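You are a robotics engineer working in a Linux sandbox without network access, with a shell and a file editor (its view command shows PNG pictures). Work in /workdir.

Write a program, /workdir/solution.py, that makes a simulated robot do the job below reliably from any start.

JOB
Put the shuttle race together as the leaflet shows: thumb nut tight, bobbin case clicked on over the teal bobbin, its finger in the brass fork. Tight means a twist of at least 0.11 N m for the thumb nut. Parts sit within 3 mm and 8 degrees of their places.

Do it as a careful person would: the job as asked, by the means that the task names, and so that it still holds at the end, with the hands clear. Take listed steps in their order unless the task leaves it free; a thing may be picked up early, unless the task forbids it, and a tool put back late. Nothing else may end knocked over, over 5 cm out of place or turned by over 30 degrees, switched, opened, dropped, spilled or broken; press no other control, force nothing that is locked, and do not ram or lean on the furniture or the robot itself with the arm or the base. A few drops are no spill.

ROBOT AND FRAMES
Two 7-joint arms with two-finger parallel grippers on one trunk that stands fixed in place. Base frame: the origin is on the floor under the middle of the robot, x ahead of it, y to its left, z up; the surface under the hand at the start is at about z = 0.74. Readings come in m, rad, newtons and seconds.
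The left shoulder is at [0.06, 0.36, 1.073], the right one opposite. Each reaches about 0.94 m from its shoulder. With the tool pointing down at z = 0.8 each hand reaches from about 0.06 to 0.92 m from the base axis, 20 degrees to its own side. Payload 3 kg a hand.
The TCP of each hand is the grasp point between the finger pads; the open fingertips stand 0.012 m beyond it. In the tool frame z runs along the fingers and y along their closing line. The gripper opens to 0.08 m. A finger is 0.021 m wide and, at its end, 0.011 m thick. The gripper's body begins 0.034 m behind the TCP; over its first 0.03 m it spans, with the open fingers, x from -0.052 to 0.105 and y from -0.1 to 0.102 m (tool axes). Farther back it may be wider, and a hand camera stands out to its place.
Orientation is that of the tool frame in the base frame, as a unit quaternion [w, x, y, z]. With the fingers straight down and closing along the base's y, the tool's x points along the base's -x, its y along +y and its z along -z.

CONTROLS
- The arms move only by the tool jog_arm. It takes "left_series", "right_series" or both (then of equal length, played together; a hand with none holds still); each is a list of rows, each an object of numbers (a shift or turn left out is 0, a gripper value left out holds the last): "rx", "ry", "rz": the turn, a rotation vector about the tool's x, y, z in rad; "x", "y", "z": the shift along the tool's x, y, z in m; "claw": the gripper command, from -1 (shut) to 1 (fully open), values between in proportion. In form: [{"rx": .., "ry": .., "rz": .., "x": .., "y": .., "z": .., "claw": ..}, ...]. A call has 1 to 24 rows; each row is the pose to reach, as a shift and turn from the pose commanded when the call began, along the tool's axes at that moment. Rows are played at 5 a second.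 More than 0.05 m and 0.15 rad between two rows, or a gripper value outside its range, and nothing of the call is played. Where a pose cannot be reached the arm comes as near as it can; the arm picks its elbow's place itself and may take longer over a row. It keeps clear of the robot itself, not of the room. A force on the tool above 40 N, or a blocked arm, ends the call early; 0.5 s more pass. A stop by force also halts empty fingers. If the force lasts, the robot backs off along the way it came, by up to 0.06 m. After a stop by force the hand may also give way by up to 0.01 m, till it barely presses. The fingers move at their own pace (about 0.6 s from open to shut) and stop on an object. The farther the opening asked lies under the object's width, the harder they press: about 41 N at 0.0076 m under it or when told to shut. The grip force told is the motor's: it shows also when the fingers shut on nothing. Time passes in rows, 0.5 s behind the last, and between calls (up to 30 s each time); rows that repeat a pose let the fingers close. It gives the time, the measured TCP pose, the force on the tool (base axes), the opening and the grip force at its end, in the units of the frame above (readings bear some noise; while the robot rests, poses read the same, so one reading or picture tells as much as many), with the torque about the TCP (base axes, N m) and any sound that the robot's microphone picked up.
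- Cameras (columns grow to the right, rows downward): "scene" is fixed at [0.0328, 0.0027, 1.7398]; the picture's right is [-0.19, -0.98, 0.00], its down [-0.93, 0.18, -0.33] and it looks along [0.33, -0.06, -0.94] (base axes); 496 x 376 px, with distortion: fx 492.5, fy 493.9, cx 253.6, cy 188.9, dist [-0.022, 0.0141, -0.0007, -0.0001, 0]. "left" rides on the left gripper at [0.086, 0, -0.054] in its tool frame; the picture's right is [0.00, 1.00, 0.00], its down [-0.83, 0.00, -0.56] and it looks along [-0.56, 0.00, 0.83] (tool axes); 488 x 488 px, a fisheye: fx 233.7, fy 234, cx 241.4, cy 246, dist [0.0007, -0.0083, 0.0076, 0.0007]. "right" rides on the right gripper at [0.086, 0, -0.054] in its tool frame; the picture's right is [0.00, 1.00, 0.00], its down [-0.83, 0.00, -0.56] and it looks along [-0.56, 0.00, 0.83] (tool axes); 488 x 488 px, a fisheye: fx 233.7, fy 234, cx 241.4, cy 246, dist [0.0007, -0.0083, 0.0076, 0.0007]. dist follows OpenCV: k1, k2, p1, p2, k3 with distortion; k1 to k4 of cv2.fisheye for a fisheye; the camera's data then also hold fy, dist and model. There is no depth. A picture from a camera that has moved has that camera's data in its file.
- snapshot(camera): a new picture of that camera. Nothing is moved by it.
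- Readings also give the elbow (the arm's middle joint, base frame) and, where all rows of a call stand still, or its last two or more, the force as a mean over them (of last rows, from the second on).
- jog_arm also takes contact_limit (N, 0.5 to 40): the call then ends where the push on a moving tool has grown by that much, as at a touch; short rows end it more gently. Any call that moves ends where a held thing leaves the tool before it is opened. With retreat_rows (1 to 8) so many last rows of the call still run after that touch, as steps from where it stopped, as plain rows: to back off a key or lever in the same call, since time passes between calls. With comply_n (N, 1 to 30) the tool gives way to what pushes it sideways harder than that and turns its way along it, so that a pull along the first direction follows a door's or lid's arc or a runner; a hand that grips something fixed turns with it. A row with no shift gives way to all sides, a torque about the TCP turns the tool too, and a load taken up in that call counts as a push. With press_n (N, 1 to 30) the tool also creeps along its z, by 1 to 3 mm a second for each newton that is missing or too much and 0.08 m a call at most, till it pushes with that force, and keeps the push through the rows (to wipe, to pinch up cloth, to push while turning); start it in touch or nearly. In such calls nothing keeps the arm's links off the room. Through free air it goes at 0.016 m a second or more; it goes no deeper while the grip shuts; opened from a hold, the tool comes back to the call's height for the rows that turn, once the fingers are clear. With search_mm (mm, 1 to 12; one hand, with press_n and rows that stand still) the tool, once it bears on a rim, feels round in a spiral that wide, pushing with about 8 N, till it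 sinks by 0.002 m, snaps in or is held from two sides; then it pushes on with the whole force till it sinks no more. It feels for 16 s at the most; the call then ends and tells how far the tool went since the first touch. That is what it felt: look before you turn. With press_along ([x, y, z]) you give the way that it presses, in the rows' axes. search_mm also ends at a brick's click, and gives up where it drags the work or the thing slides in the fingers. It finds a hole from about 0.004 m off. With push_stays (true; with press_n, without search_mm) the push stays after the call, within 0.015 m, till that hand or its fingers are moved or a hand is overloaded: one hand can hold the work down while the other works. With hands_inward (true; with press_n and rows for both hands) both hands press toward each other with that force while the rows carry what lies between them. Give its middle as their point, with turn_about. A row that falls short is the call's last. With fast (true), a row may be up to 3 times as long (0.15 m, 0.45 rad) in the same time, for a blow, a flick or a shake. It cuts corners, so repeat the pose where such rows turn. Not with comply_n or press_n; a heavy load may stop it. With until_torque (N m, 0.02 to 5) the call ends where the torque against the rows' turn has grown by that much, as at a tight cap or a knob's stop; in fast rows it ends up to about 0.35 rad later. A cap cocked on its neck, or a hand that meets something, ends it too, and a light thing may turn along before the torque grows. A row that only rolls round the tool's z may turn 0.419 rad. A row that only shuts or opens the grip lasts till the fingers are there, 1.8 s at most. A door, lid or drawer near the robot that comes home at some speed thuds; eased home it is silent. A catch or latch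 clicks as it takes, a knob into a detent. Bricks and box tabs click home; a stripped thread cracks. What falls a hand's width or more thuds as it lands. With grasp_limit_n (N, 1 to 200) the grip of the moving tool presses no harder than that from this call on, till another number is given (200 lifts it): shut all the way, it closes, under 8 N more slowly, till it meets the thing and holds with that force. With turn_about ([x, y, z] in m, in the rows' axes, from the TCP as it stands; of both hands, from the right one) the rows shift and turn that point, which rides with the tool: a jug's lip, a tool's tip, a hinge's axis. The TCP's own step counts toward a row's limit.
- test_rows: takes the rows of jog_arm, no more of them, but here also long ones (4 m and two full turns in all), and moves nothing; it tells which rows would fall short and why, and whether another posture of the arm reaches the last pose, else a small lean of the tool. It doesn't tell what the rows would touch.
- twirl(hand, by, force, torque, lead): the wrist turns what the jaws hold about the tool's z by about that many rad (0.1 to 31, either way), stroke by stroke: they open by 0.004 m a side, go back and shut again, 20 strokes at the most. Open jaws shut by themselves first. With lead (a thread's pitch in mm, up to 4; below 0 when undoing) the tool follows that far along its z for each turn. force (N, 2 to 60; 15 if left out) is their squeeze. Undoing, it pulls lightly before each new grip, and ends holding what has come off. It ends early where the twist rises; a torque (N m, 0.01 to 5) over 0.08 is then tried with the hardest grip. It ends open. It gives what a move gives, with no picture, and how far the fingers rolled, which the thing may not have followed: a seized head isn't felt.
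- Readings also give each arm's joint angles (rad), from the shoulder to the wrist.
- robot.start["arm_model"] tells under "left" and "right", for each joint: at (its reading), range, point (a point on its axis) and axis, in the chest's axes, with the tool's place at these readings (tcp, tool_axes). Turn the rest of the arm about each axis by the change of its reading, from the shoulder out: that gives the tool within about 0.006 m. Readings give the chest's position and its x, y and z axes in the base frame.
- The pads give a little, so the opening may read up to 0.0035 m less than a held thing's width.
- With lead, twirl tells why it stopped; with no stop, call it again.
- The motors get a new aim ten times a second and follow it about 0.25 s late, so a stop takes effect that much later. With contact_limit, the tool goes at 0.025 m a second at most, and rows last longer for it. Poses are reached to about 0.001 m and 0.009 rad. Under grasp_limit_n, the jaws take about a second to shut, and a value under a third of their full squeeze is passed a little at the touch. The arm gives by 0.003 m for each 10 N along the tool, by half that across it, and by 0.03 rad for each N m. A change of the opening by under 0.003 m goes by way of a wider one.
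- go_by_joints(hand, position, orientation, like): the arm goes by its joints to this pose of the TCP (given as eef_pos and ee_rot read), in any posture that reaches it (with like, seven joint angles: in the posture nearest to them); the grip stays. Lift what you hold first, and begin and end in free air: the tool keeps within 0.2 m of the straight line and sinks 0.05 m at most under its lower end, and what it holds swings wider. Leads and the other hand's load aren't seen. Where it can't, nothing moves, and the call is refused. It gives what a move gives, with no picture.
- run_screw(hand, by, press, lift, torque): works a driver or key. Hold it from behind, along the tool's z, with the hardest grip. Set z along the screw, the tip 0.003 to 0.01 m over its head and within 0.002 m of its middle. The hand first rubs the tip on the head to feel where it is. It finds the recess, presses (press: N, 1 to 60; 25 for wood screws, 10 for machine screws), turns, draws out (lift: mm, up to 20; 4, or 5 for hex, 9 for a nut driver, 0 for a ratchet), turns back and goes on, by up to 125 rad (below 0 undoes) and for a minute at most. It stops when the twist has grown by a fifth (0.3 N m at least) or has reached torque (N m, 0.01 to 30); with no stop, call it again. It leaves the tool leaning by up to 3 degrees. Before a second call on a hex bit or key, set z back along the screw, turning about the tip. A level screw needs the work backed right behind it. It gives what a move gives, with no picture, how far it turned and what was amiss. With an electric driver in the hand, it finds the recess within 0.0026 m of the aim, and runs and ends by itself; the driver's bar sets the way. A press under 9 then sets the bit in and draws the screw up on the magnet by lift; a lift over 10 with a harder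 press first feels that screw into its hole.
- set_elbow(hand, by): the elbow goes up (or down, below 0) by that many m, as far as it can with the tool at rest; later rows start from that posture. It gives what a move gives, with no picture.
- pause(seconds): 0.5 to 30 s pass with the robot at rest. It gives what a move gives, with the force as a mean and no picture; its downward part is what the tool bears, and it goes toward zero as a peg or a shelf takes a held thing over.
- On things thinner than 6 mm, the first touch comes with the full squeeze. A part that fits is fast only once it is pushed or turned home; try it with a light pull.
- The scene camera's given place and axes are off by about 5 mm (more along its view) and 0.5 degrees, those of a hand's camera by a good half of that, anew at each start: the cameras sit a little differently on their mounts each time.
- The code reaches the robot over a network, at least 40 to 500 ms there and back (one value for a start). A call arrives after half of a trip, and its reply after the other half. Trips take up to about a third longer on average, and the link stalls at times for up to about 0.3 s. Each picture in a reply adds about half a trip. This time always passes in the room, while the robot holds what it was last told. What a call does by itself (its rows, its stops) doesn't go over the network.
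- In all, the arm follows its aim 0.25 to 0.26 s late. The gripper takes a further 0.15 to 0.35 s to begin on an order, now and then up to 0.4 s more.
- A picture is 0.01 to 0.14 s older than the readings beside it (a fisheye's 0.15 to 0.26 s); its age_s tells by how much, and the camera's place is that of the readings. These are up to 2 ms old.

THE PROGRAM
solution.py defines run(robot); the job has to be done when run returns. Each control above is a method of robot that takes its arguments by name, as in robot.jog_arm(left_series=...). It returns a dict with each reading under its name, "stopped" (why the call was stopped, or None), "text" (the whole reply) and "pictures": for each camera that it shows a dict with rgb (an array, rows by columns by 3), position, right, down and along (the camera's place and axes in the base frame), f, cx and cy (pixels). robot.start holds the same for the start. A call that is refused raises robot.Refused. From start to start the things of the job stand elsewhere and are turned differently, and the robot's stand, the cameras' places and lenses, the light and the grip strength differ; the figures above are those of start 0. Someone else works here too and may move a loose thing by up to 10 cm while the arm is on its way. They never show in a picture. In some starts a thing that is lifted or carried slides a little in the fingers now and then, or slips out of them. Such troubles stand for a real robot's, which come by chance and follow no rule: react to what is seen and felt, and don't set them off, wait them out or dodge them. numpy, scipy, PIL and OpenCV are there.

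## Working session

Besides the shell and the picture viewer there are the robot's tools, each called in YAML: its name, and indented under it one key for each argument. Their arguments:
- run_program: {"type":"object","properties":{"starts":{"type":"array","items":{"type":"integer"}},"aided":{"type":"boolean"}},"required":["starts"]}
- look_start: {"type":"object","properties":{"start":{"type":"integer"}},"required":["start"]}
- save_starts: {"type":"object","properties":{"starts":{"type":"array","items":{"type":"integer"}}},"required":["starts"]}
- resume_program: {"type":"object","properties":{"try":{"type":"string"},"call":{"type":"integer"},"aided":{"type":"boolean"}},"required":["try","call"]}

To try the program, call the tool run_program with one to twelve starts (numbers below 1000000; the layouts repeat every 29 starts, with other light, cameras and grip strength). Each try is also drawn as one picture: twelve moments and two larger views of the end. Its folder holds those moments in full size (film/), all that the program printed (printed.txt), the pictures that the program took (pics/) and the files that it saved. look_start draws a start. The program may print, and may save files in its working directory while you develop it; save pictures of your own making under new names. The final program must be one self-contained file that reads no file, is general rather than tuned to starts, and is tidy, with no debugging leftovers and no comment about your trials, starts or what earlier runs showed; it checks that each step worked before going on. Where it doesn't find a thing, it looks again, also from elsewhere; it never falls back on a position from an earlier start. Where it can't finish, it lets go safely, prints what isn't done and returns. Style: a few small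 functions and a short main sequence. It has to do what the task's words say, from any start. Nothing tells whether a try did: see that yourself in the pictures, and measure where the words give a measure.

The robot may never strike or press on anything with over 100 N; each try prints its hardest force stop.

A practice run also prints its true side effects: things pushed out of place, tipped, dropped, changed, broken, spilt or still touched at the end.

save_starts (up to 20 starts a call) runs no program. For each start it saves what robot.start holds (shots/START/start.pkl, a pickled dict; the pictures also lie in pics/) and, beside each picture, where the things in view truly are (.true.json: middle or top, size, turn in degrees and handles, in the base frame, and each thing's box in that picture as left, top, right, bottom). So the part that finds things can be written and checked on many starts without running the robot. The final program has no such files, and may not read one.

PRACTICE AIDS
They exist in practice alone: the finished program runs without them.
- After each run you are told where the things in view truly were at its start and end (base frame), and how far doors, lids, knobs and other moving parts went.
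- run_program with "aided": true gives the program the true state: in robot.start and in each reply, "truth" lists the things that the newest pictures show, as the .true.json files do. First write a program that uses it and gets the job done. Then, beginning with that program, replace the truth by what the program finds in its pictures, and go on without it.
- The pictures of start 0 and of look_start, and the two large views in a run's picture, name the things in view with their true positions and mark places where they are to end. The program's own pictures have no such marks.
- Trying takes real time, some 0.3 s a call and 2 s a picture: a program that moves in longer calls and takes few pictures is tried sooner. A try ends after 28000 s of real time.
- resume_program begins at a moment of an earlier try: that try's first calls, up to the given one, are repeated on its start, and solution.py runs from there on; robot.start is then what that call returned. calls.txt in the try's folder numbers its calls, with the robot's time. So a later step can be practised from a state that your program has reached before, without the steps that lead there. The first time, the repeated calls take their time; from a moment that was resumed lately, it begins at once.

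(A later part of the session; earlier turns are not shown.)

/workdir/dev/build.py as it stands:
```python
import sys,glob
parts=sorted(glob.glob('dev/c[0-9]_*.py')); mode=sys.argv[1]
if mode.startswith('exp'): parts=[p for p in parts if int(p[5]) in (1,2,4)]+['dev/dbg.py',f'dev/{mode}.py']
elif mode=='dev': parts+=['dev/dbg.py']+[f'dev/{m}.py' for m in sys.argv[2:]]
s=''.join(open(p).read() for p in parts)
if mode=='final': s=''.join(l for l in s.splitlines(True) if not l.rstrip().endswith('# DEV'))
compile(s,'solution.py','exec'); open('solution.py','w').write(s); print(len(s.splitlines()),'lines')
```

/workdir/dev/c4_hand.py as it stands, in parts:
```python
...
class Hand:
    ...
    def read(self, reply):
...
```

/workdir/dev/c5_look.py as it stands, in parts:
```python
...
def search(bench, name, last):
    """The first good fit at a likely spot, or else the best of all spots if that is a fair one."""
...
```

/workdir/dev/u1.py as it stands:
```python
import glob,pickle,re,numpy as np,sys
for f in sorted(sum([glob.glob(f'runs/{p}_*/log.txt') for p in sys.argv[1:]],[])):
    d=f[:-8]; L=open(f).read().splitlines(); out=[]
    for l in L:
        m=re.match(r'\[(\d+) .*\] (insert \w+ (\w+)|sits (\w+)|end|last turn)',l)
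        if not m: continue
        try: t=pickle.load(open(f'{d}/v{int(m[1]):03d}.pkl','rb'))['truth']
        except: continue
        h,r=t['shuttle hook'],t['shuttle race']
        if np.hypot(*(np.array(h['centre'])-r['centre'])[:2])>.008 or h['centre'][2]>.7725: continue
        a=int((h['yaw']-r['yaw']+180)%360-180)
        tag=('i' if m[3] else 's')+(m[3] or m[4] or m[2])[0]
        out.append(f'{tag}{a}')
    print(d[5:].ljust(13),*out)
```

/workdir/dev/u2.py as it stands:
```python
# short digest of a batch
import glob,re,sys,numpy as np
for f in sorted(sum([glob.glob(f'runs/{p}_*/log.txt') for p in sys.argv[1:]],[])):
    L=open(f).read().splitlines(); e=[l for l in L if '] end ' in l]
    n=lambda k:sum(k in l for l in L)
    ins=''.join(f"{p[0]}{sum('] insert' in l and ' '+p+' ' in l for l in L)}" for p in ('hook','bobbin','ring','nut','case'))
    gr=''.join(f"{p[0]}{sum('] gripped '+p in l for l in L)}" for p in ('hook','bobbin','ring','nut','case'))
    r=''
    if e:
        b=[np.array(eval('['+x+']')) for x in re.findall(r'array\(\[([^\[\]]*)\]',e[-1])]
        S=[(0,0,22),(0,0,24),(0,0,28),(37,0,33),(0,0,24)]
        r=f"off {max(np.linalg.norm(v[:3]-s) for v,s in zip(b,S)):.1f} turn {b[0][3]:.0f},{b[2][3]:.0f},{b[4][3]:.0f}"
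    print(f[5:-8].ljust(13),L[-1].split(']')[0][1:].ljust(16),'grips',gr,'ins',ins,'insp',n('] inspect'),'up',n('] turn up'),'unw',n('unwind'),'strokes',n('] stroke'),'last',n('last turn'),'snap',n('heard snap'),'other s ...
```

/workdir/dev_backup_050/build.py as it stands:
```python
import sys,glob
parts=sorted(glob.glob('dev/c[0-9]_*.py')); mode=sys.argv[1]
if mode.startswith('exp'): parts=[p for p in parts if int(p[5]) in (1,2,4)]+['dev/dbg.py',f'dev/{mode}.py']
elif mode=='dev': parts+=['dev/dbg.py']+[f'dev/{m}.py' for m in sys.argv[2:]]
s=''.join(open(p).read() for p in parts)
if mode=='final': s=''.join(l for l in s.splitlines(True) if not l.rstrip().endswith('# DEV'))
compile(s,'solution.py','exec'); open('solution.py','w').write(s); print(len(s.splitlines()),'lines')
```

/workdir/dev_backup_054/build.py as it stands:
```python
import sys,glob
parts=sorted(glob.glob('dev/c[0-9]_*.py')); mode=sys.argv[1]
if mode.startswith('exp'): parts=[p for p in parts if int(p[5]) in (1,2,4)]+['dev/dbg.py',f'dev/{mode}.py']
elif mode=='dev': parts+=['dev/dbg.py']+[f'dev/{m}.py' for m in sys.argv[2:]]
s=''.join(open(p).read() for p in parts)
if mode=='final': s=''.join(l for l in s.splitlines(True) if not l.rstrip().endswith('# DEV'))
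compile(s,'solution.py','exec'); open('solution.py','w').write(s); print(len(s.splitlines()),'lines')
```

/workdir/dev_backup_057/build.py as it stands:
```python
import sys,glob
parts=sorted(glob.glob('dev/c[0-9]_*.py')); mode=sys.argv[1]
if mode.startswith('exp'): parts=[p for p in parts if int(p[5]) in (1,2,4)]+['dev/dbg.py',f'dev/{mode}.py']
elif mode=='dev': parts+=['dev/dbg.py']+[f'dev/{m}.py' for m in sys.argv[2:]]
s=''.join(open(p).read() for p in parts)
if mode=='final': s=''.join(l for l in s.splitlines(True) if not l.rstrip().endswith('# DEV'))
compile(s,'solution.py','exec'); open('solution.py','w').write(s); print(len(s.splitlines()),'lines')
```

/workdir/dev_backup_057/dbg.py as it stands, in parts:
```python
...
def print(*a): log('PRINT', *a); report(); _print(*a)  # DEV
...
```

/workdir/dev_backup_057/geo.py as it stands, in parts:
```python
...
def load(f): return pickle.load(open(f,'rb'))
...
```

```bash
cd /workdir; python3 dev/build.py dev
```

```text
1322 lines
```

run_program:
  starts: [168,170,176,178]
  aided: true

```text
start 168: the program ran to its end; ended at 696 s after 346 calls; force stops 0; side effects: none; picture: runs/063_start168/film.png
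truly, at the start (base frame, m): shuttle race middle [0.486, 0.189, 0.761], turned -21.0 degrees; shuttle hook middle [0.299, -0.08, 0.749], turned -156.0 degrees; teal bobbin middle [0.357, -0.178, 0.752], turned -179.0 degrees; race ring middle [0.462, -0.015, 0.759], turned 41.0 degrees; thumb nut middle [0.55, -0.183, 0.748], turned -45.0 degrees; bobbin case middle [0.291, 0.0, 0.749], turned -111.0 degrees; green long-sleeved top middle [0.653, -0.353, 0.769]; yellow t-shirt middle [0.656, 0.45, 0.777]; leaflet middle [0.721, 0.021, 0.873], turned -79.0 degrees; shuttle parts tray middle [0.425, -0.11, 0.747], turned -90.0 degrees
truly, at the end (base frame, m): shuttle race middle [0.485, 0.19, 0.761], turned -21.0 degrees; shuttle hook middle [0.487, 0.192, 0.771], turned -23.0 degrees; race ring middle [0.485, 0.19, 0.774], turned -21.0 degrees; thumb nut middle [0.52, 0.176, 0.781], turned -60.0 degrees; bobbin case middle [0.488, 0.195, 0.773], turned -22.0 degrees
Looking again: stopped in row 15 (left hand): the held thing left the tool; the commanded pose is now the measured one.
The shuttle race is together.

start 170: the program ran to its end; ended at 665 s after 373 calls; force stops 0; side effects: none; picture: runs/063_start170/film.png
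truly, at the start (base frame, m): shuttle race middle [0.479, 0.125, 0.761], turned 95.0 degrees; shuttle hook middle [0.428, -0.33, 0.749], turned 45.0 degrees; teal bobbin middle [0.634, 0.038, 0.746], turned -170.0 degrees; race ring middle [0.447, -0.05, 0.757], turned 170.0 degrees; thumb nut middle [0.395, -0.174, 0.748], turned 86.0 degrees; bobbin case middle [0.392, -0.229, 0.749], turned -71.0 degrees; green long-sleeved top middle [0.753, -0.403, 0.769]; shuttle parts tray middle [0.525, -0.16, 0.747], turned -90.0 degrees; yellow t-shirt middle [0.756, 0.4, 0.777]; leaflet middle [0.793, 0.059, 0.873], turned -94.0 degrees
truly, at the end (base frame, m): shuttle race middle [0.479, 0.124, 0.761], turned 96.0 degrees; shuttle hook middle [0.475, 0.123, 0.771], turned 98.0 degrees; teal bobbin middle [0.479, 0.123, 0.77], turned -154.0 degrees; race ring middle [0.479, 0.124, 0.774], turned 96.0 degrees; thumb nut middle [0.475, 0.161, 0.781], turned 88.0 degrees; bobbin case middle [0.473, 0.123, 0.773], turned 96.0 degrees
Looking again: the bobbin is no longer there.
The shuttle race is together.

start 176: the program ran to its end; ended at 1184 s after 711 calls; force stops 0; side effects: none; picture: runs/063_start176/film.png
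truly, at the start (base frame, m): shuttle race middle [0.481, 0.012, 0.761], turned 160.0 degrees; shuttle hook middle [0.629, 0.013, 0.749], turned -20.0 degrees; teal bobbin middle [0.65, -0.106, 0.746], turned 116.0 degrees; race ring middle [0.468, 0.131, 0.746], turned -88.0 degrees; thumb nut middle [0.534, 0.12, 0.748], turned 28.0 degrees; bobbin case middle [0.516, -0.344, 0.749], turned 176.0 degrees; shuttle parts tray middle [0.48, -0.204, 0.747], turned -89.0 degrees; yellow t-shirt middle [0.756, 0.35, 0.777]; leaflet middle [0.806, -0.072, 0.873], turned -92.0 degrees; green long-sleeved top middle [0.753, -0.453, 0.769]
truly, at the end (base frame, m): shuttle race middle [0.48, 0.012, 0.761], turned 160.0 degrees; shuttle hook middle [0.48, 0.009, 0.771], turned 158.0 degrees; race ring middle [0.481, 0.013, 0.774], turned 160.0 degrees; thumb nut middle [0.446, 0.025, 0.781], turned 7.0 degrees; bobbin case middle [0.479, 0.006, 0.773], turned 159.0 degrees
Looking again: the hook does not go in.
Looking again: the case does not go in.
The shuttle race is together.

start 178: the program ran to its end; ended at 711 s after 404 calls; force stops 0; side effects: none; picture: runs/063_start178/film.png
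truly, at the start (base frame, m): shuttle race middle [0.468, 0.323, 0.761], turned 174.0 degrees; shuttle hook middle [0.395, -0.196, 0.749], turned -32.0 degrees; teal bobbin middle [0.421, 0.135, 0.746], turned 168.0 degrees; race ring middle [0.524, 0.004, 0.759], turned 166.0 degrees; thumb nut middle [0.507, 0.135, 0.748], turned 0.0 degrees; bobbin case middle [0.592, 0.092, 0.749], turned -14.0 degrees; leaflet middle [0.766, 0.082, 0.873], turned -81.0 degrees; shuttle parts tray middle [0.44, -0.04, 0.747], turned -92.0 degrees; yellow t-shirt middle [0.706, 0.499, 0.777]; green long-sleeved top middle [0.703, -0.303, 0.769]
truly, at the end (base frame, m): shuttle race middle [0.468, 0.323, 0.761], turned 173.0 degrees; shuttle hook middle [0.468, 0.32, 0.771], turned 173.0 degrees; race ring middle [0.468, 0.323, 0.774], turned 173.0 degrees; thumb nut middle [0.431, 0.327, 0.781], turned 3.0 degrees; bobbin case middle [0.468, 0.317, 0.773], turned 174.0 degrees
Looking again: stopped in row 22 (left hand): the held thing left the tool; the commanded pose is now the measured one.
Looking again: stopped in row 6 (left hand): the held thing left the tool; the commanded pose is now the measured one.
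The shuttle race is together.
```

```bash
cd /workdir; python3 dev/u2.py 063; python3 dev/u1.py 063; grep "insert\|PRINT\|mount\|gripped\|grip " runs/063_start176/log.txt | cut -c1-200 | sed 's/array//; s/  */ /g'
```

```text
063_start168  63 c346 696s     grips h1b1r1n2c1 ins h2b2r1n1c1 insp 13 up 0 unw 0 strokes 12 last 1 snap 1 other sounds 0 off 1.6 turn -2,-0,-1 | stopped in row 15 (left hand): t;
063_start170  68 c373 665s     grips h1b1r1n1c1 ins h4b1r2n1c2 insp 14 up 0 unw 0 strokes 12 last 1 snap 1 other sounds 0 off 1.0 turn 2,0,0 | the bobbin is no longer there.;
063_start176  122 c711 1184s   grips h2b1r1n1c6 ins h11b1r4n1c29 insp 18 up 0 unw 0 strokes 12 last 1 snap 1 other sounds 0 off 1.5 turn -2,-0,-1 | the hook does not go in.; the case does not go in.;
063_start178  72 c404 711s     grips h2b2r1n1c1 ins h4b2r1n1c4 insp 14 up 0 unw 0 strokes 12 last 1 snap 1 other sounds 0 off 0.9 turn -0,-0,1 | stopped in row 22 (left hand): t; stopped in row 6 (left hand): th;
063_start168  sh-2 sb-2 ib-2 ib-1 sb0 sr0 ir0 sr-2 sn-2 sn-2 in-2 sn-1 sl-1 sn-1 sn-1 sc-1 ic-1 sc-2 sc-2 sc-2 se-2
063_start170  sh2 sb2 sb2 ib2 sb3 sr3 ir3 ir3 sr3 sn3 in3 sn3 sl3 sn2 sn2 sc2 ic2 ic2 sc2 sc2 sc2 se2
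063_start176  sh-1 sb-1 ib-1 sb0 sr0 ir0 ir0 ir0 ir0 sr0 sn0 in0 sn-1 sl-1 sn0 sn0 sc0 ic0 ic0 ic0 ic0 ic0 ic0 ic1 ic0 sc1 ic0 sc1 ic1 sc1 ic-2 ic-2 ic-2 ic-2 ic-2 ic-2 ic-2 ic-2 ic-2 ic-2 sc-2 ic-2 sc-2 ic-1 ic-1 ic-1 ic-1 ic-2 ic-2 ic-2 ic-2 sc-2 sc-2 sc-2 se-2
063_start178  sh1 sb1 sb1 ib1 ib-1 sb0 sr0 ir0 sr0 sn0 in0 sn0 sl0 sn0 sn0 sc0 ic0 ic0 ic0 ic0 sc0 sc0 sc0 se0
[12 c44 73s] mount [ 1.04 -2.71 2.89] [ 0.42 -2.92 2.81 -0.08 0.32 0.02] 0.6 [-0.1 0.6 0. 0.2 0. 0. ]
[16 c60 103s] mount [ 1.81 0.91 -0.74] [ 1.81 1.33 -0.6 0.13 -0.09 0.13] 0.6 [ 0.1 0.3 -0. 0.3 0. 0. ]
[18 c68 128s] grip left hook [-0. 6.1 18.5 0. ] 17.4 cost 0.29 0.54 roll 57.31 lean 0.0
[20 c78 143s] gripped hook short 0.1 width 16.4 17.4 15.8
[21 c87 161s] insert left hook [0. 0.] above 4.73 base [-0.21 0.45 26.73 0.11] tips 35.5 ('true', ([-0.2, -0.6, 27. , -1. ]), 1)
[22 c93 169s] insert left hook [-0.07 0.07] above 4.72 base [-0.6 0.07 26.72 -0.16] tips 35.7 ('true', ([-1.2, -0.9, 28. , -2. ]), 0)
[23 c100 178s] insert left hook [ 0.02 -0.2 ] above 4.9 base [-0.43 -0.34 26.9 -0.04] tips 35.7 ('true', ([-1.1, -0.9, 27. , -1. ]), 1)
[24 c107 188s] insert left hook [0.18 0.24] above 4.7 base [-0.63 0.17 26.7 0.18] tips 35.5 ('true', ([-1.1, -0.9, 27. , -1. ]), 1)
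[25 c114 198s] insert left hook [-0.39 -0.07] above 4.87 base [-0.29 -0.17 26.87 -0.21] tips 35.8 ('true', ([-1.2, -0.9, 27. , -2. ]), 1)
[26 c120 206s] insert left hook [ 0.42 -0.27] above 3.8 base [ 0.75 0.08 25.8 -0. ] tips 34.9 ('true', ([-1.2, -0.9, 27. , -2. ]), 0)
[27 c126 214s] insert left hook [-0.16 0.58] above 3.66 base [ 1.09 -0.05 25.66 0.19] tips 34.9 ('true', ([-0.2, -0.6, 27. , -2. ]), 0)
[28 c132 223s] insert left hook [-0.32 -0.62] above 4.14 base [ 0.28 -1.13 26.14 0.05] tips 35.2 ('true', ([-0.8, -1.9, 27. , -2. ]), 1)
[29 c138 232s] insert left hook [0.75 0.27] above 4.14 base [ 1.2 1.08 26.14 -0.03] tips 35.1 ('true', ([-0.2, -0.6, 27. , -2. ]), 1)
[30 c144 240s] insert left hook [-0.83 0.34] above 3.74 base [-0.41 0.16 25.74 -0.17] tips 34.8 ('true', ([ 1. , -1.2, 22. , -3. ]), 0)
[30 c144 240s] PRINT Looking again: the hook does not go in.
[32 c156 267s] grip left hook [-0. 6.1 18.5 0. ] 17.4 cost 0.01 0.54 roll -2.73 lean 0.0
[34 c166 282s] gripped hook short 1.1 width 16.4 17.4 16.6
[35 c173 302s] insert left hook [0. 0.] above -0.53 base [ 0.47 -0.43 21.47 -0.08] tips 31.0 ('true', ([ 1.1, -1.2, 22. , -1. ]), 0)
[39 c190 330s] grip right bobbin [-0. -0. 15. 10.] 20.2 cost 0.29 0.0 roll -58.07 lean 0.0
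[41 c200 345s] gripped bobbin short -1.2 width 19.0 20.2 12.8
[42 c208 364s] insert right bobbin [0. 0.] above -0.1 base [ -1.06 -0.15 35.1 -139.87] tips 36.9 ('true', ([ -0.9, -0.3, 35. , -23. ]), 0)
[46 c224 383s] grip right ring [ 0. 24.8 17.9 -90. ] 13.8 cost 0.44 0.0 roll 88.6 lean 0.0
[48 c235 403s] gripped ring short 2.2 width 13.1 13.8 18.4
[49 c242 419s] insert right ring [0. 0.] above 9.2 base [-0.06 -0.5 38.94 0.21] tips 47.2 ('true', ([ 0.7, -1.9, 37. , 1. ]), 3)
[50 c248 427s] insert right ring [-0.07 0.07] above 10.1 base [ 0.42 -0.69 39.86 0.1 ] tips 48.1 ('true', ([ 0.3, -0.9, 38. , -0. ]), 3)
[51 c254 436s] insert right ring [ 0.02 -0.2 ] above 1.8 base [ 0.58 0.3 31.77 0.22] tips 39.8 ('true', ([ 0.3, -0.9, 29. , -0. ]), 3)
[52 c261 448s] insert right ring [0.18 0.24] above -0.8 base [ 0.25 0.17 29.52 -0.18] tips 37.2 ('true', ([ 0.3, -0.9, 29. , -0. ]), 1)
[56 c275 468s] grip right nut [-0. -0. 15.5 90. ] 19.4 cost 0.0 0.0 roll 0.78 lean 0.0
[58 c285 483s] gripped nut short -0.3 width 19.4 19.4 21.0
[59 c292 498s] insert right nut [0. 0.] above -0.5 base [ 37.38 0.86 38. -160.09] tips 41.3 ('true', ([ 37.3, -0.9, 38. , -134. ]), 0)
[66 c382 655s] grip right case [ 0. 0. 23.5 -130. ] 24.6 cost 3.51 0.21 roll -1.9 lean 0.0
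[68 c392 670s] gripped case short 0.17 width 24.0 24.6 16.8
[69 c399 694s] insert right case [0. 0.] above 9.1 base [-0.74 1.08 38.43 0.04] tips 50.1 ('true', ([-1.1, 0.2, 37. , -0. ]), 0)
[70 c407 704s] insert right case [-0.07 0.07] above 6.4 base [ 0.47 -0.49 35.73 0.06] tips 47.4 ('true', ([ 0.4, -1.4, 34. , -1. ]), 3)
[71 c414 714s] insert right case [ 0.02 -0.2 ] above 6.7 base [ 0.04 -1.3 35.99 -0.18] tips 47.7 ('true', ([-0.6, -1.7, 35. , -2. ]), 2)
[72 c420 723s] insert right case [0.18 0.24] above 6.8 base [ 0.61 -0.95 36.23 0.22] tips 47.8 ('true', ([ 0.3, -1.4, 35. , -2. ]), 2)
[73 c426 731s] insert right case [-0.39 -0.07] above 7.9 base [-0.59 -0.22 37.16 -0.04] tips 48.9 ('true', ([-0. , -0.4, 36. , -2. ]), 1)
[74 c434 742s] insert right case [ 0.42 -0.27] above 7.1 base [ 1.5 -1.49 36.31 -0.11] tips 48.1 ('true', ([ 2.1, -0.7, 35. , -3. ]), 5)
[75 c440 750s] insert right case [-0.16 0.58] above 7.6 base [ 1.59 -1.22 36.11 0.03] tips 48.6 ('true', ([ 2.2, -0.2, 35. , -11. ]), 4)
[76 c446 760s] insert right case [-0.32 -0.62] above 1.0 base [ 0.08 -0.64 29.79 0.17] tips 42.0 ('true', ([ 0.3, -0. , 28. , -8. ]), 5)
[78 c455 771s] grip right case [ -2.57 3.06 23.5 -50. ] 24.6 cost 7.58 0.05 roll 15.19 lean 0.0
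[80 c464 787s] gripped case short 1.31 width 24.0 24.6 15.0
[81 c472 800s] insert right case [0. 0.] above 0.09 base [ 1.07 -0.31 28.02 -0.1 ] tips 41.09 ('true', ([ 0.6, -0.6, 27. , 14. ]), 2)
[83 c481 810s] grip right case [ -0. 0. 23.5 -50. ] 24.6 cost 5.16 0.05 roll 36.49 lean 0.0
[85 c490 825s] gripped case short 1.94 width 23.9 24.6 16.4
[86 c498 839s] insert right case [0. 0.] above -1.31 base [ 0.27 -1.37 26.04 0.21] tips 39.69 ('true', ([-0.3, -0.7, 24. , 5. ]), 6)
[88 c507 849s] grip right case [ 2.57 -3.06 20. -50. ] 24.6 cost 5.45 0.04 roll 27.01 lean 0.0
[90 c516 868s] gripped case short 0.56 width 25.2 24.6 21.5
[91 c524 879s] insert right case [0. 0.] above 7.99 base [-0.57 -0.07 38.78 0.03] tips 48.99 ('true', ([ 0.5, -0.4, 38. , 3. ]), 3)
[92 c530 887s] insert right case [-0.07 0.07] above 5.09 base [ 0.25 0.29 35.83 -0.19] tips 46.09 ('true', ([ 0. , 0.5, 35. , 2. ]), 2)
[93 c536 896s] insert right case [ 0.02 -0.2 ] above 5.29 base [-0.44 -1.45 36.22 -0.29] tips 46.29 ('true', ([-0.4, -2. , 35. , 10. ]), 2)
[94 c542 904s] insert right case [0.18 0.24] above 4.99 base [-0.58 -0.51 35.71 0.04] tips 45.99 ('true', ([-0.5, -0.8, 35. , 3. ]), 2)
[95 c548 913s] insert right case [-0.39 -0.07] above 4.59 base [-0.69 -0.49 35.25 0.21] tips 45.59 ('true', ([-0.6, -0.8, 35. , 2. ]), 0)
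[96 c554 921s] insert right case [ 0.42 -0.27] above 7.39 base [ 1.17 -1.46 37.99 0.06] tips 48.39 ('true', ([ 1.1, -2.3, 37. , 2. ]), 3)
[97 c561 930s] insert right case [-0.16 0.58] above 7.39 base [-0.26 0.31 38.01 -0.26] tips 48.39 ('true', ([-0.1, 0.5, 37. , 1. ]), 3)
[98 c568 940s] insert right case [-0.32 -0.62] above 4.89 base [-0.08 -0.33 35.52 -0.25] tips 45.89 ('true', ([ 0.3, -0.4, 35. , 1. ]), 0)
[99 c575 949s] insert right case [0.75 0.27] above 7.59 base [ 2.5 0.28 38.12 0.16] tips 48.59 ('true', ([ 3.2, 0.6, 37. , 2. ]), 2)
[100 c581 958s] insert right case [-0.83 0.34] above 6.99 base [-0.22 -0.43 37.5 0.19] tips 47.99 ('true', ([ 0.4, -0.4, 37. , 2. ]), 2)
[100 c581 958s] PRINT Looking again: the case does not go in.
[102 c594 994s] grip left case [ 0. -0. 20. 130.] 24.6 cost 0.1 0.0 roll -19.86 lean 0.0
[104 c605 1011s] gripped case short -1.4 width 23.7 24.6 15.3
[105 c613 1032s] insert left case [0. 0.] above 0.59 base [ 0.03 -1.12 35.09 -0.17] tips 41.59 ('true', ([ 0.6, -1.4, 35. , 1. ]), 0)
[107 c622 1042s] grip left case [-0. -0. 20. 50.] 24.6 cost 0.33 0.26 roll -66.74 lean 0.0
[109 c632 1074s] gripped case short 0.63 width 24.4 24.6 18.8
[110 c640 1085s] insert left case [0. 0.] above 12.79 base [-0.74 -0.43 43.06 -0.25] tips 53.79 ('true', ([-0.4, 0.5, 34. , -2. ]), 33)
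[111 c646 1092s] insert left case [-0.07 0.07] above 13.69 base [-0.21 -0.61 43.68 0.2 ] tips 54.69 ('true', ([ -0.5, 0.1, 34. , -16. ]), 29)
[112 c653 1100s] insert left case [ 0.02 -0.2 ] above 12.99 base [ 0.04 -0.05 40.89 -0.03] tips 53.99 ('true', ([ 0.1, 0. , 34. , -10. ]), 21)
[113 c659 1108s] insert left case [0.18 0.24] above 12.09 base [ 0.91 -0.45 40.1 0.09] tips 53.09 ('true', ([ 1.5, -0. , 35. , -18. ]), 14)
[114 c666 1117s] insert left case [-0.39 -0.07] above 11.39 base [-0.7 0.02 39.13 -0.22] tips 52.39 ('true', ([-0.4, 1.5, 35. , 1. ]), 12)
[115 c673 1125s] insert left case [ 0.42 -0.27] above 12.09 base [ 0.08 -0.49 39.75 -0.13] tips 53.09 ('true', ([ 0.4, -0.4, 35. , 2. ]), 15)
[116 c679 1133s] insert left case [-0.16 0.58] above 11.69 base [ 0.11 1.15 39.21 0.32] tips 52.69 ('true', ([ 0.1, 1.4, 35. , -16. ]), 12)
[117 c685 1144s] insert left case [-0.32 -0.62] above -0.71 base [ 0.08 -1.04 26.41 -0.21] tips 40.29 ('true', ([-0.7, -0.8, 24. , 1. ]), 8)
[122 c707 1174s] PRINT The shuttle race is together.
```

```bash
cd /workdir; ls runs/*/sweep.npy; python3 - <<'E'
import numpy as np,glob
np.set_printoptions(precision=2,suppress=True,linewidth=200)
s=np.load(glob.glob('runs/*/sweep.npy')[0])
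for r in s[50:]: print(r[3].round(1),(r[4:7]-r[1:4]),(r[7:]*1000).round().astype(int))
E
```

```text
runs/042_start0/sweep.npy
819.8 [ 0.7 -1.3  0.3] [ 478  586  340 1984 -316  621 -194]
819.6 [ 0.7 -1.3  0.5] [ 478  586  340 1984 -316  621 -194]
819.4 [ 0.7 -1.3  0.7] [ 478  586  340 1984 -316  621 -194]
819.2 [ 1.8 -1.6  0.8] [ 478  588  340 1981 -316  621 -195]
819.0 [ 1.8 -1.6  0.9] [ 478  588  340 1983 -316  621 -195]
818.8 [ 1.4 -1.5  0.8] [ 478  588  340 1983 -318  621 -194]
818.6 [ 0.3 -1.1  1.3] [ 480  586  340 1984 -318  620 -194]
818.4 [ 0.3 -2.2  1.3] [ 478  585  340 1988 -318  620 -194]
818.2 [ 0.4 -2.1 -0.6] [ 480  590  339 1986 -319  616 -192]
818.0 [ 0.4 -2.1 -0.4] [ 480  590  339 1986 -319  616 -192]
817.8 [ 0.4 -2.1 -0.2] [ 480  590  339 1986 -319  616 -192]
817.6 [-0.6 -0.9  0.1] [ 482  590  339 1986 -319  616 -190]
817.4 [ 0.2 -2.1  0.2] [ 480  590  339 1986 -319  616 -192]
817.2 [ 0.2 -2.1  0.4] [ 480  590  339 1986 -319  616 -192]
817.0 [ 0.1 -2.  -0.1] [ 480  592  337 1986 -319  614 -192]
816.8 [ 0.1 -2.   0. ] [ 480  592  337 1986 -319  614 -192]
816.6 [ 0.1 -2.   0.2] [ 480  592  337 1986 -319  614 -192]
816.4 [ 1.2 -2.2  0.2] [ 478  592  337 1984 -319  614 -194]
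816.2 [ 0.4 -1.   0.6] [ 482  593  337 1983 -319  616 -190]
816.0 [ 0.4 -1.   0.8] [ 482  593  337 1983 -319  616 -190]
815.8 [ 0.3 -1.2  0. ] [ 482  595  337 1983 -321  614 -190]
815.6 [ 0.3 -1.2  0.2] [ 482  595  337 1983 -321  614 -190]
815.4 [ 0.3 -1.2  0.4] [ 482  595  337 1983 -321  614 -190]
815.2 [ 0.3 -1.2  0.6] [ 482  595  337 1983 -321  614 -190]
815.0 [ 1.3 -1.1  0.7] [ 482  597  337 1981 -321  614 -192]
814.8 [ 1.3 -1.1  0.9] [ 482  597  337 1981 -321  614 -192]
814.6 [ 1.7 -0.4  0.1] [ 483  600  335 1976 -321  614 -190]
814.4 [ 1.3 -1.   0.2] [ 482  599  335 1979 -321  614 -192]
814.2 [ 0.4 -0.8  0.4] [ 483  597  335 1983 -321  613 -190]
814.0 [ 0.4 -0.8  0.6] [ 483  597  335 1983 -321  613 -190]
813.8 [ 0.4 -0.8  0.8] [ 483  597  335 1983 -321  613 -190]
813.6 [ 0.3 -1.   0.1] [ 483  600  335 1981 -323  611 -188]
813.4 [ 0.3 -1.   0.3] [ 483  600  335 1981 -323  611 -188]
813.2 [ 0.3 -1.1  1.4] [ 483  597  335 1983 -321  613 -190]
813.0 [ 0.3 -1.1  1.6] [ 483  597  335 1983 -321  613 -190]
812.8 [ 0.3 -1.1  0.9] [ 483  600  335 1981 -323  611 -188]
812.6 [ 0.3 -1.1  1.1] [ 483  600  335 1981 -323  611 -188]
812.4 [ 0.4 -0.9  0.4] [ 483  602  333 1981 -323  609 -188]
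812.2 [ 0.2 -2.   0.6] [ 483  600  333 1984 -323  607 -188]
812.0 [ 0.3 -1.9 -0.3] [ 483  602  333 1984 -325  606 -188]
811.8 [ 0.3 -2.  -0.1] [ 483  602  333 1984 -325  606 -188]
811.6 [ 0.4 -0.9  0. ] [ 485  604  333 1981 -325  607 -188]
811.4 [ 0.4 -1.   0.2] [ 485  604  333 1981 -325  607 -188]
811.2 [ 0.4 -0.9  0.4] [ 485  604  333 1981 -325  607 -188]
811.0 [ 0.4 -0.9  0.6] [ 485  604  333 1981 -325  607 -188]
810.8 [ 0.2 -0.9 -0.2] [ 485  606  332 1979 -325  606 -187]
810.6 [ 0.5 -1.1 -1. ] [ 485  607  332 1979 -326  604 -187]
810.4 [ 0.5 -1.  -0.8] [ 485  607  332 1979 -326  604 -187]
810.2 [ 0.5 -1.1 -0.6] [ 485  607  332 1979 -326  604 -187]
810.0 [ 0.5 -1.1 -0.4] [ 487  607  332 1979 -326  604 -187]
```

```bash
cd /workdir; cat > dev/u8.py <<'E'
import glob,re,sys,numpy as np
np.set_printoptions(precision=2,suppress=True,linewidth=200)
from collections import defaultdict
R=defaultdict(list)
for f in sorted(sum([glob.glob(f'runs/{p}_*/log.txt') for p in sys.argv[1:]],[])):
    g=0
    for l in open(f):
        g+='] gripped' in l
        m=re.search(r"insert (\w+) (\w+) \[(.*?)\] above (\S+) base \[(.*?)\] tips (\S+) \('true', array\(\[(.*?)\]",l)
        if m: R[m[2]].append([*map(float,m[3].split()),float(m[4]),*map(float,m[5].split()),*map(float,m[7].split(',')),hash((f,g))%10**9])
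for n,r in R.items():
    r=np.array(r); x0=np.array([37*(n=='nut'),0]); ok=r[:,2]<1.3; first=(r[:,:2]==0).all(1)
    arm=r[:,3:5]-x0-r[:,:2]; bias=r[:,7:9]-r[:,3:5]
    print(n,len(r),'arm err (failed) mean',arm[~ok].mean(0),'sd',arm[~ok].std(0),'first',arm[~ok&first].std(0),'| true-believed mean',bias[~ok].mean(0),'sd',bias[~ok].std(0),' ok',bias[ok].mean(0),bias[ok].std(0))
    G=[r[r[:,-1]==k] for k in np.unique(r[:,-1])]
    big=[x for x in G if len(x)>=5]
    for x in big: print('     n',len(x),'arm mean',(x[:,3:5]-x0-x[:,:2]).mean(0),'sd',(x[:,3:5]-x[:,:2]).std(0),'true-believed',(x[:,7:9]-x[:,3:5]).mean(0),'true mean',x[:,7:9].mean(0)-x0)
E
python3 dev/u8.py 057 059 061 063
```

```text
hook 108 arm err (failed) mean [-0.03  0.06] sd [0.63 0.59] first [0.59 0.62] | true-believed mean [-0.23 -0.48] sd [0.73 0.63]  ok [-0.14 -0.46] [0.58 0.47]
     n 5 arm mean [ 0.54 -0.41] sd [0.38 0.32] true-believed [ 0.39 -1.52] true mean [ 0.88 -1.92]
     n 10 arm mean [ 0.12 -0.  ] sd [0.59 0.41] true-believed [-0.7  -0.97] true mean [-0.62 -0.94]
     n 10 arm mean [0.04 0.16] sd [0.53 0.42] true-believed [ 0.97 -0.32] true mean [ 0.97 -0.12]
     n 6 arm mean [-0.39  0.04] sd [0.38 0.38] true-believed [-0.85 -0.74] true mean [-1.22 -0.73]
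     n 10 arm mean [-0.3   0.18] sd [0.69 0.69] true-believed [-0.42  0.35] true mean [-0.76  0.57]
     n 6 arm mean [-0.1   0.48] sd [0.69 0.63] true-believed [-0.96  0.06] true mean [-1.03  0.5 ]
bobbin 41 arm err (failed) mean [ 0.35 -0.29] sd [0.24 0.37] first [0.24 0.37] | true-believed mean [ 0.15 -0.55] sd [0.56 0.65]  ok [-0.09 -0.02] [0.54 0.53]
ring 49 arm err (failed) mean [0.03 0.04] sd [0.5  0.42] first [0.53 0.42] | true-believed mean [ 0.01 -0.51] sd [0.53 0.51]  ok [-0.2   0.04] [0.58 0.6 ]
nut 64 arm err (failed) mean [ 0.05 -0.07] sd [0.38 0.32] first [0.35 0.24] | true-believed mean [-0.52  0.36] sd [0.74 0.69]  ok [-0.15 -0.06] [0.52 0.81]
     n 8 arm mean [0.09 0.1 ] sd [0.22 0.11] true-believed [-0.72  0.46] true mean [-0.6   0.53]
     n 6 arm mean [-0.15 -0.15] sd [0.42 0.36] true-believed [-0.78  0.83] true mean [-0.9   0.65]
case 102 arm err (failed) mean [ 0.04 -0.16] sd [0.58 0.75] first [0.55 0.77] | true-believed mean [0.04 0.16] sd [0.56 0.83]  ok [-0.1   0.09] [0.55 0.62]
     n 8 arm mean [ 0.41 -0.62] sd [0.72 0.85] true-believed [ 0.08 -0.05] true mean [ 0.45 -0.7 ]
     n 10 arm mean [ 0.15 -0.42] sd [0.72 0.53] true-believed [ 0.28 -0.16] true mean [ 0.39 -0.55]
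     n 8 arm mean [-0.28  0.32] sd [0.28 0.25] true-believed [-0.1   0.94] true mean [-0.43  1.22]
     n 8 arm mean [-0.01 -0.2 ] sd [0.44 0.41] true-believed [0.07 0.53] true mean [0.01 0.29]
```

```bash
cd /workdir; cat > dev/u9.py <<'E'
import numpy as np
rng=np.random.default_rng(0); N=4000
g=np.mgrid[-2.5:2.51:0.125,-2.5:2.51:0.125].reshape(2,-1).T
from scipy.ndimage import gaussian_filter
def sim(policy,c,sa,sb):
    out=[]
    for _ in range(N):
        b=rng.normal(0,sb,2); hist=[]
        for k in range(10):
            p=policy(k,hist)+rng.normal(0,sa,2)
            if np.hypot(*(p-b))<c: break
            hist.append(p)
        else: k=10
        out.append(k)
    out=np.array(out); return f'first {np.mean(out==0):.2f} mean {np.mean(np.minimum(out+1,10)):.2f} >5 {np.mean(out>=5):.3f} fail10 {np.mean(out==10):.3f}'
def spiral(f): return lambda k,h: f(k)*np.array([np.cos(2.4*k),np.sin(2.4*k)])
def bayes(k,h,c=0.8,sb=0.55):
    w=np.exp(-(g**2).sum(1)/2/sb**2)
    for p in h: w=w*(1-np.exp(-(((g-p)**2).sum(1)/c**2)**2)*.95)
    return g[gaussian_filter(w.reshape(41,41),0.6/0.125).argmax()]
def away(k,h):
    return -0.5*np.sum([p/ (0.5+p@p) for p in h],0) if h else np.zeros(2)
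for c,sa,sb in (0.8,0.5,0.5),(1.0,0.5,0.55),(0.7,0.45,0.45):
    print(c,sa,sb)
    for n,p in dict(now=spiral(lambda k:.1*k),sqrt3=spiral(lambda k:.3*k**.5),sqrt4=spiral(lambda k:.4*k**.5),lin15=spiral(lambda k:.15*k),away=away,bayes=bayes).items():
        print('  ',n.ljust(8),sim(p,c,sa,sb))
E
python3 dev/u9.py
```

```text
0.8 0.5 0.5
   now      first 0.48 mean 2.47 >5 0.098 fail10 0.027
   sqrt3    first 0.49 mean 2.48 >5 0.104 fail10 0.022
   sqrt4    first 0.47 mean 2.57 >5 0.108 fail10 0.035
   lin15    first 0.48 mean 2.52 >5 0.107 fail10 0.028
   away     first 0.46 mean 2.36 >5 0.078 fail10 0.027
   bayes    first 0.46 mean 2.29 >5 0.070 fail10 0.009
1.0 0.5 0.55
   now      first 0.59 mean 2.05 >5 0.065 fail10 0.019
   sqrt3    first 0.60 mean 1.97 >5 0.053 fail10 0.011
   sqrt4    first 0.61 mean 1.98 >5 0.058 fail10 0.010
   lin15    first 0.59 mean 2.00 >5 0.060 fail10 0.012
   away     first 0.60 mean 1.92 >5 0.046 fail10 0.018
   bayes    first 0.60 mean 1.83 >5 0.035 fail10 0.006
0.7 0.45 0.45
   now      first 0.45 mean 2.56 >5 0.103 fail10 0.035
   sqrt3    first 0.45 mean 2.57 >5 0.104 fail10 0.025
   sqrt4    first 0.45 mean 2.79 >5 0.134 fail10 0.050
   lin15    first 0.46 mean 2.59 >5 0.113 fail10 0.035
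   away     first 0.44 mean 2.52 >5 0.097 fail10 0.031
   bayes    first 0.46 mean 2.32 >5 0.073 fail10 0.010
```

```bash
cd /workdir; cat > dev/u10.py <<'E'
import glob,re,sys,numpy as np
part=sys.argv[1]
for f in sorted(sum([glob.glob(f'runs/{p}_*/log.txt') for p in sys.argv[2:]],[])):
    L=open(f).read().splitlines(); s=''
    for l in L:
        m=re.search(rf"\] grip (\w+) {part} \[(.*?)\]",l)
        if m: v=list(map(float,m[2].split())); s+=f' | g{v[2]-12:.0f}'
        m=re.search(rf"insert (\w+) {part} \[(.*?)\] above (\S+) base \[(.*?)\] tips (\S+) \('true', array\(\[(.*?)\]\), (\d+)",l)
        if m: t=list(map(float,m[6].split(','))); s+=f" {'*' if float(m[3])<1.3 else ''}{float(m[5]):.1f}/{t[2]:.0f}"+(f'({t[3]:.0f},{m[7]})' if float(m[3])<1.3 else '')
        m=re.search(rf"sits {part} \[(.*?)\] \('true', array\(\[(.*?)\]\), (\d+)",l)
        if m:
            t=list(map(float,m[2].split(',')))
            if t[2]>20: s+=f' S{t[2]:.0f}({t[3]:.0f},{m[3]})'
    print(f[5:-8].replace('_start',':'),s)
E
python3 dev/u10.py case 057 059 061 063
```

```text
057:130  | g8 *40.9/34(1,0) S25(1,0) S24(1,0) S24(1,0)
057:131  | g12 *40.8/29(-8,0) S24(-10,5) | g12 48.7/35 48.7/36 *37.2/25(-2,2) S25(-2,0) S24(-2,0) S24(-2,0)
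057:132  | g8 *37.1/29(-1,0) S25(1,0) S24(1,0) S24(1,0)
057:133  | g8 *41.0/33(1,2) S25(-1,0) S24(-1,0) S24(-1,0)
057:134  | g8 44.5/36 *41.0/33(-2,0) S25(-2,0) S24(-2,0) S24(-2,0)
057:135  | g8 46.0/36 45.8/36 *41.1/31(1,2) S25(1,0) S24(1,0) S24(1,0)
057:136  | g8 45.4/37 *41.0/33(-1,1) S25(-1,0) S24(-1,0) S24(-1,0)
057:137  | g8 | g8 *36.9/29(1,1) S25(1,0) S24(1,0) S24(1,0)
059:144  | g8 | g8 *41.0/33(-0,1) S25(-0,0) S24(-0,0) S24(-0,0)
059:145  | g8 *40.8/34(-0,0) S25(-0,0) S24(-0,0) S24(-0,0)
059:146  | g8 | g8 | g8 *41.2/31(-0,2) S25(-2,0) S24(-2,0) S24(-2,0)
059:147  | g12 *41.1/29(0,0) S25(0,0) S24(0,0) S24(0,0)
059:148  | g8 | g8 *41.0/33(1,2) S25(1,0) S24(1,0) S24(1,0)
059:149  | g8 *41.0/34(-8,0) S24(-12,5) | g12 46.7/35 *36.9/25(-4,5) S25(-4,4) | g12 50.9/37 51.1/37 50.3/36 50.4/36 50.2/36 50.1/36 50.2/36 *41.0/27(-1,4) S25(-1,0) S24(-1,0) S24(-1,0)
059:150  | g8 45.7/37 43.7/35 *36.9/28(-1,0) S25(-1,0) S24(-1,0) S24(-1,0)
059:151  | g8 *41.0/33(1,0) S25(1,0) S24(1,0) S24(1,0)
059:152  | g8 42.6/35 44.3/36 *37.1/29(-1,1) S25(-1,0) S24(0,0) S24(0,0)
059:153  | g8 46.2/37 45.8/35 46.3/37 *37.6/28(-1,1) S25(-2,0) S24(-2,0) S24(-2,0)
059:154  | g8 *41.2/34(-2,1) S25(-2,0) S24(-2,0) S24(-2,0)
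059:155  | g8 *41.1/31(-1,1) S25(0,0) S24(0,0) S24(0,0)
061:156  | g8 | g8 44.8/36 42.4/34 *40.9/32(1,3) S25(1,0) S24(1,0) S24(1,0)
061:157  | g8 | g8 *41.0/36(0,0) S25(3,0) S24(3,0) S24(3,0)
061:158  | g8 *36.8/29(-0,0) S25(-0,0) S24(-0,0) S24(-0,0)
061:159  | g8 *41.0/33(0,0) S25(1,0) S24(1,0) S24(1,0)
061:160  | g8 *41.0/33(1,1) S25(1,0) S24(1,0) S24(1,0)
061:161  | g8 *37.0/28(1,0) S25(1,0) S24(1,0) S24(1,0)
061:162  | g8 43.8/37 43.8/37 *41.7/35(-0,1) S25(-0,0) S24(-0,0) S24(-0,0)
061:163  | g8 43.6/35 43.7/35 43.5/35 *36.9/29(2,4) S25(1,0) S24(1,0) S24(1,0)
061:164  | g8 | g8 | g8 *40.8/34(1,1) S24(7,5) | g12 *41.1/28(0,2) S25(0,0) S24(0,0) S24(0,0)
061:165  | g8 *41.1/34(0,0) S25(0,0) S24(1,0) S24(1,0)
061:166  | g8 | g8 | g8 *41.0/31(1,1) S25(0,0) S24(-1,0) S24(-1,0)
061:167  | g8 43.5/35 43.4/35 *40.9/32(-1,2) S25(-1,0) S24(-1,0) S24(-1,0)
063:168  | g8 *36.9/29(-0,3) S25(-1,0) S24(-1,0) S24(-1,0)
063:170  | g8 45.5/36 *36.9/28(0,2) S25(0,0) S24(0,0) S24(0,0)
063:176  | g12 50.1/37 47.4/34 47.7/35 47.8/35 48.9/36 48.1/35 48.6/35 *42.0/28(-8,5) S24(-8,5) | g12 *41.1/27(14,2) S25(13,4) | g12 *39.7/24(5,6) S24(4,5) | g8 49.0/38 46.1/35 46.3/35 46.0/35 45.6/35 48.4/37 48.4/37 45.9/35 48.6/37 48.0/37 | g8 *41.6/35(1,0) S25(-1,29) | g8 53.8/34 54.7/34 54.0/34 53.1/35 52.4/35 53.1/35 52.7/35 *40.3/24(1,8) S25(-1,0) S24(-1,0) S24(-1,0)
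063:178  | g8 43.9/35 43.8/35 42.9/34 *37.2/28(-1,3) S25(1,0) S24(1,0) S24(1,0)
```

```bash
cd /workdir; for r in 057_start131 059_start149 061_start164; do echo == $r; grep " case " runs/$r/log.txt | grep -v "ALT\|inspect" | cut -c1-190 | sed 's/array//; s/  */ /g' | head -14; done; echo; grep " case " runs/063_start176/log.txt | grep -v "ALT" | cut -c1-190 | sed 's/array//; s/  */ /g' | sed -n '18,48p'
```

```text
== 057_start131
[50 c278 567s] located case [ 0.3 0.4 0. -0.2 0. 0. ]
[50 c278 567s] sits case [-151.17 -333.43 -23.68 -89.94 0. ] ('true', ([-147.6, -335.5, 0. , -89. ]), 0)
[50 c278 567s] grip right case [-0. -0. 23.5 50. ] 24.6 cost 3.79 0.0 roll -57.26 lean 0.0
[51 c282 574s] hover case 0.57 [ 0.26 0.44 0.1 -0.1 0.03 -0.33]
[52 c288 584s] in hand case 0.59 [ 0.32 0.61 -1.32 0.13 0.1 0.1 ] 24.2 [-0.1 0.8 1.3 0.7 0.2 0. ]
[52 c288 584s] gripped case short 0.4 width 24.2 24.6 11.8
[53 c292 603s] in hand case 0.56 [ 0.16 0.34 -1.08 -0.03 0.34 -8.04] 24.2 [-0.5 -0.6 1.1 8.7 0.3 1. ]
[53 c296 612s] insert right case [0. 0.] above -0.2 base [-0.22 1.2 28.66 -0.07] tips 40.8 ('true', ([-1.1, 1.3, 29. , -8. ]), 0)
[55 c306 625s] located case [ 0.1 -0. 2.6 0.2 4.2 5. ]
[55 c306 625s] sits case [ 0.24 -0.16 2.89 -10.34 4.17] ('true', ([ -0.5, 0.7, 24. , -10. ]), 5)
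[55 c306 625s] grip right case [-2.57 -3.06 23.5 50. ] 24.6 cost 7.55 0.0 roll -9.17 lean 0.0
[56 c309 630s] hover case 0.51 [-0.27 0.14 0.07 0.06 -0.12 -0.25]
[57 c315 640s] in hand case 0.46 [ 0.3 0.66 0. 0.55 -1.37 -0.32] 23.9 [0.2 0.4 2.7 1.4 5.6 5. ]
[57 c315 640s] gripped case short 0.11 width 23.9 24.6 11.3
== 059_start149
[59 c338 592s] located case [ 0. -0.7 -0. -0.6 0. 0. ]
[59 c338 592s] sits case [-147.9 223.36 -23.68 171.52 0. ] ('true', ([-147.7, 222.4, 0. , 172. ]), 0)
[59 c338 592s] grip left case [ 0. 0. 20. -130.] 24.6 cost 0.36 0.44 roll -72.28 lean 0.0
[60 c341 614s] hover case 0.43 [-0.33 -0.39 0.11 0.21 -0.02 0.79]
[61 c347 622s] in hand case 0.41 [ 0.09 0.25 -1.02 0.38 0.47 -0.45] 24.3 [ 0.1 0.4 1. -0.2 0.6 0. ]
[61 c347 622s] gripped case short -0.5 width 24.3 24.6 13.1
[62 c352 638s] in hand case 0.52 [-0.03 0.26 -0.81 0.45 0.86 0.01] 24.3 [-0.5 -0.2 0.4 -0.9 1. 0. ]
[62 c355 643s] insert left case [0. 0.] above 0.0 base [ 0.38 0.52 33.6 0.27] tips 41.0 ('true', ([-0.4, 0.3, 34. , -8. ]), 0)
[64 c364 653s] located case [-0.5 -0.3 2.3 -0. 5. 5. ]
[64 c364 653s] sits case [ -0.35 0.35 2.58 -11.7 4.99] ('true', ([ -0.7, -0.6, 24. , -12. ]), 5)
[64 c364 653s] grip left case [ -2.57 -3.06 23.5 -130. ] 24.6 cost 7.91 0.44 roll 81.76 lean 0.0
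[65 c367 658s] hover case 0.5 [ 0.02 0.06 0.03 0.08 -0.05 0.1 ]
[66 c373 668s] in hand case 0.48 [ 0.33 -0.37 -0.67 -2.49 0.68 3.38] 23.9 [-0.3 0.3 2.1 0.5 6.3 7. ]
[66 c373 668s] gripped case short -1.27 width 23.9 24.6 12.9
== 061_start164
[80 c398 926s] located case [-0.9 0.9 8.2 1.8 0. 0. ]
[80 c398 926s] sits case [319.47 -61.98 -9.5 167.48 0. ] ('true', ([319.2, -65.4, 6. , 165. ]), 0)
[80 c398 926s] grip left case [-0. -0. 20. 50.] 24.6 cost 0.64 0.0 roll -127.6 lean 0.0
[81 c404 954s] hover case 0.15 [-0.07 -0.4 -0.01 -0.14 -0.13 1.91]
[81 c404 954s] PRINT Looking again: the case is no longer there.
[83 c412 963s] located case [ 0.5 0.6 1. -0.7 1.6 0. ]
[83 c412 963s] sits case [319.66 -60.55 -16.71 164.95 1.61] ('true', ([319.2, -65.4, 6. , 165. ]), 0)
[83 c412 963s] grip left case [ 0. -0. 20. 130.] 24.6 cost 0.25 0.4 roll -50.17 lean 0.0
[84 c415 985s] hover case 0.54 [ 0.48 0.14 -0.11 0.19 0.12 1.05]
[85 c421 994s] in hand case 0.51 [ 0.2 -0.43 -0.02 -0.29 -1.52 -1.73] 24.0 [ 0.2 0.5 1. -0. 0.3 0. ]
[85 c421 994s] gripped case short 0.24 width 24.0 24.6 15.9
[89 c439 1034s] located case [-0.6 0.8 -0.4 -0.9 1.6 0. ]
[89 c439 1034s] sits case [316.02 -57.64 -18.11 178.75 1.57] ('true', ([315.6, -61.2, 6. , 179. ]), 0)
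[89 c439 1034s] grip left case [ 0. -0. 20. 130.] 24.6 cost 0.54 0.4 roll -36.8 lean 0.0

[74 c430 735s] in hand case 0.54 [-1.67 0.14 0.32 0.86 5.42 1.73] 24.0 [1.6 0. 0.6 1.1 1.1 1. ]
[74 c434 742s] insert right case [ 0.42 -0.27] above 7.1 base [ 1.5 -1.49 36.31 -0.11] tips 48.1 ('true', ([ 2.1, -0.7, 35. , -3. ]), 5)
[75 c437 745s] in hand case 0.47 [-1.65 0.69 0.99 1.97 4.62 -6.06] 24.0 [1.4 1.1 1.4 9.9 2.8 5. ]
[75 c440 750s] insert right case [-0.16 0.58] above 7.6 base [ 1.59 -1.22 36.11 0.03] tips 48.6 ('true', ([ 2.2, -0.2, 35. , -11. ]), 4)
[76 c443 753s] in hand case 0.46 [-1.17 0.84 0.66 2.76 4.32 -3.35] 24.0 [1. 0.2 1.4 7.4 3. 4. ]
[76 c446 760s] insert right case [-0.32 -0.62] above 1.0 base [ 0.08 -0.64 29.79 0.17] tips 42.0 ('true', ([ 0.3, -0. , 28. , -8. ]), 5)
[78 c455 771s] inspect right case [(0.74, 5)] [-0.3 -0.1 2.7 -0.8 5.2 5. ]
[78 c455 771s] located case [-0.4 -0.1 2.7 -0.7 5.2 5. ]
[78 c455 771s] sits case [ 1.03 1.22 2.99 -8.6 5.21] ('true', ([ 0.3, -0. , 24. , -8. ]), 5)
[78 c455 771s] grip right case [ -2.57 3.06 23.5 -50. ] 24.6 cost 7.58 0.05 roll 15.19 lean 0.0
[79 c458 777s] hover case 0.57 [-0.34 -0.02 -0.14 0.31 0.23 0.09]
[80 c464 787s] in hand case 0.39 [-0.49 -0.4 -0.29 0.42 1.71 -5.63] 24.0 [-0.3 -0.6 1.8 -8. 5.4 5. ]
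[80 c464 787s] gripped case short 1.31 width 24.0 24.6 15.0
[81 c469 793s] in hand case 0.52 [-0.41 -0.36 -0.12 0.91 1.71 -3.83] 24.0 [ 0.2 -0.4 1.3 -10. 2. 2. ]
[81 c472 800s] insert right case [0. 0.] above 0.09 base [ 1.07 -0.31 28.02 -0.1 ] tips 41.09 ('true', ([ 0.6, -0.6, 27. , 14. ]), 2)
[83 c481 810s] inspect right case [(0.68, 4)] [ 0.1 -0.7 1.6 0.1 4.2 4. ]
[83 c481 810s] located case [ 0. -0.7 1.4 0.3 4.3 4. ]
[83 c481 810s] sits case [ 0.4 1.26 2.7 13.01 4.33] ('true', ([ 0.5, -0.6, 25. , 13. ]), 4)
[83 c481 810s] grip right case [ -0. 0. 23.5 -50. ] 24.6 cost 5.16 0.05 roll 36.49 lean 0.0
[84 c484 816s] hover case 0.53 [-0.18 -0.16 -0.07 0.21 0.16 0. ]
[85 c490 825s] in hand case 0.39 [ 0.83 -0.23 -0.33 -1.25 -1.93 0.96] 23.9 [-0.1 -0.6 1.8 0.2 3.9 4. ]
[85 c490 825s] gripped case short 1.94 width 23.9 24.6 16.4
[86 c495 831s] in hand case 0.55 [ 0.39 -0.23 -0.03 -0.83 -0.78 1.13] 23.9 [-0.4 -0.3 1.3 0.3 1.3 2. ]
[86 c498 839s] insert right case [0. 0.] above -1.31 base [ 0.27 -1.37 26.04 0.21] tips 39.69 ('true', ([-0.3, -0.7, 24. , 5. ]), 6)
[88 c507 849s] inspect right case [(0.68, 5)] [ 0.7 -0.5 2.8 -0.3 5.1 5. ]
[88 c507 849s] located case [ 0.8 -0.5 2.6 0.2 5.4 5. ]
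[88 c507 849s] sits case [-0.72 1.3 2.94 3.85 5.43] ('true', ([ 0.2, 0.5, 24. , 4. ]), 5)
[88 c507 849s] grip right case [ 2.57 -3.06 20. -50. ] 24.6 cost 5.45 0.04 roll 27.01 lean 0.0
[89 c510 854s] hover case 0.55 [-0.09 0.06 -0.05 0.07 0.17 -0.04]
[90 c516 868s] in hand case 0.41 [ 0.45 -0.63 -0.76 0.65 -2.36 -1.04] 25.2 [0.2 0.2 2.2 0.1 3. 5. ]
[90 c516 868s] gripped case short 0.56 width 25.2 24.6 21.5
```

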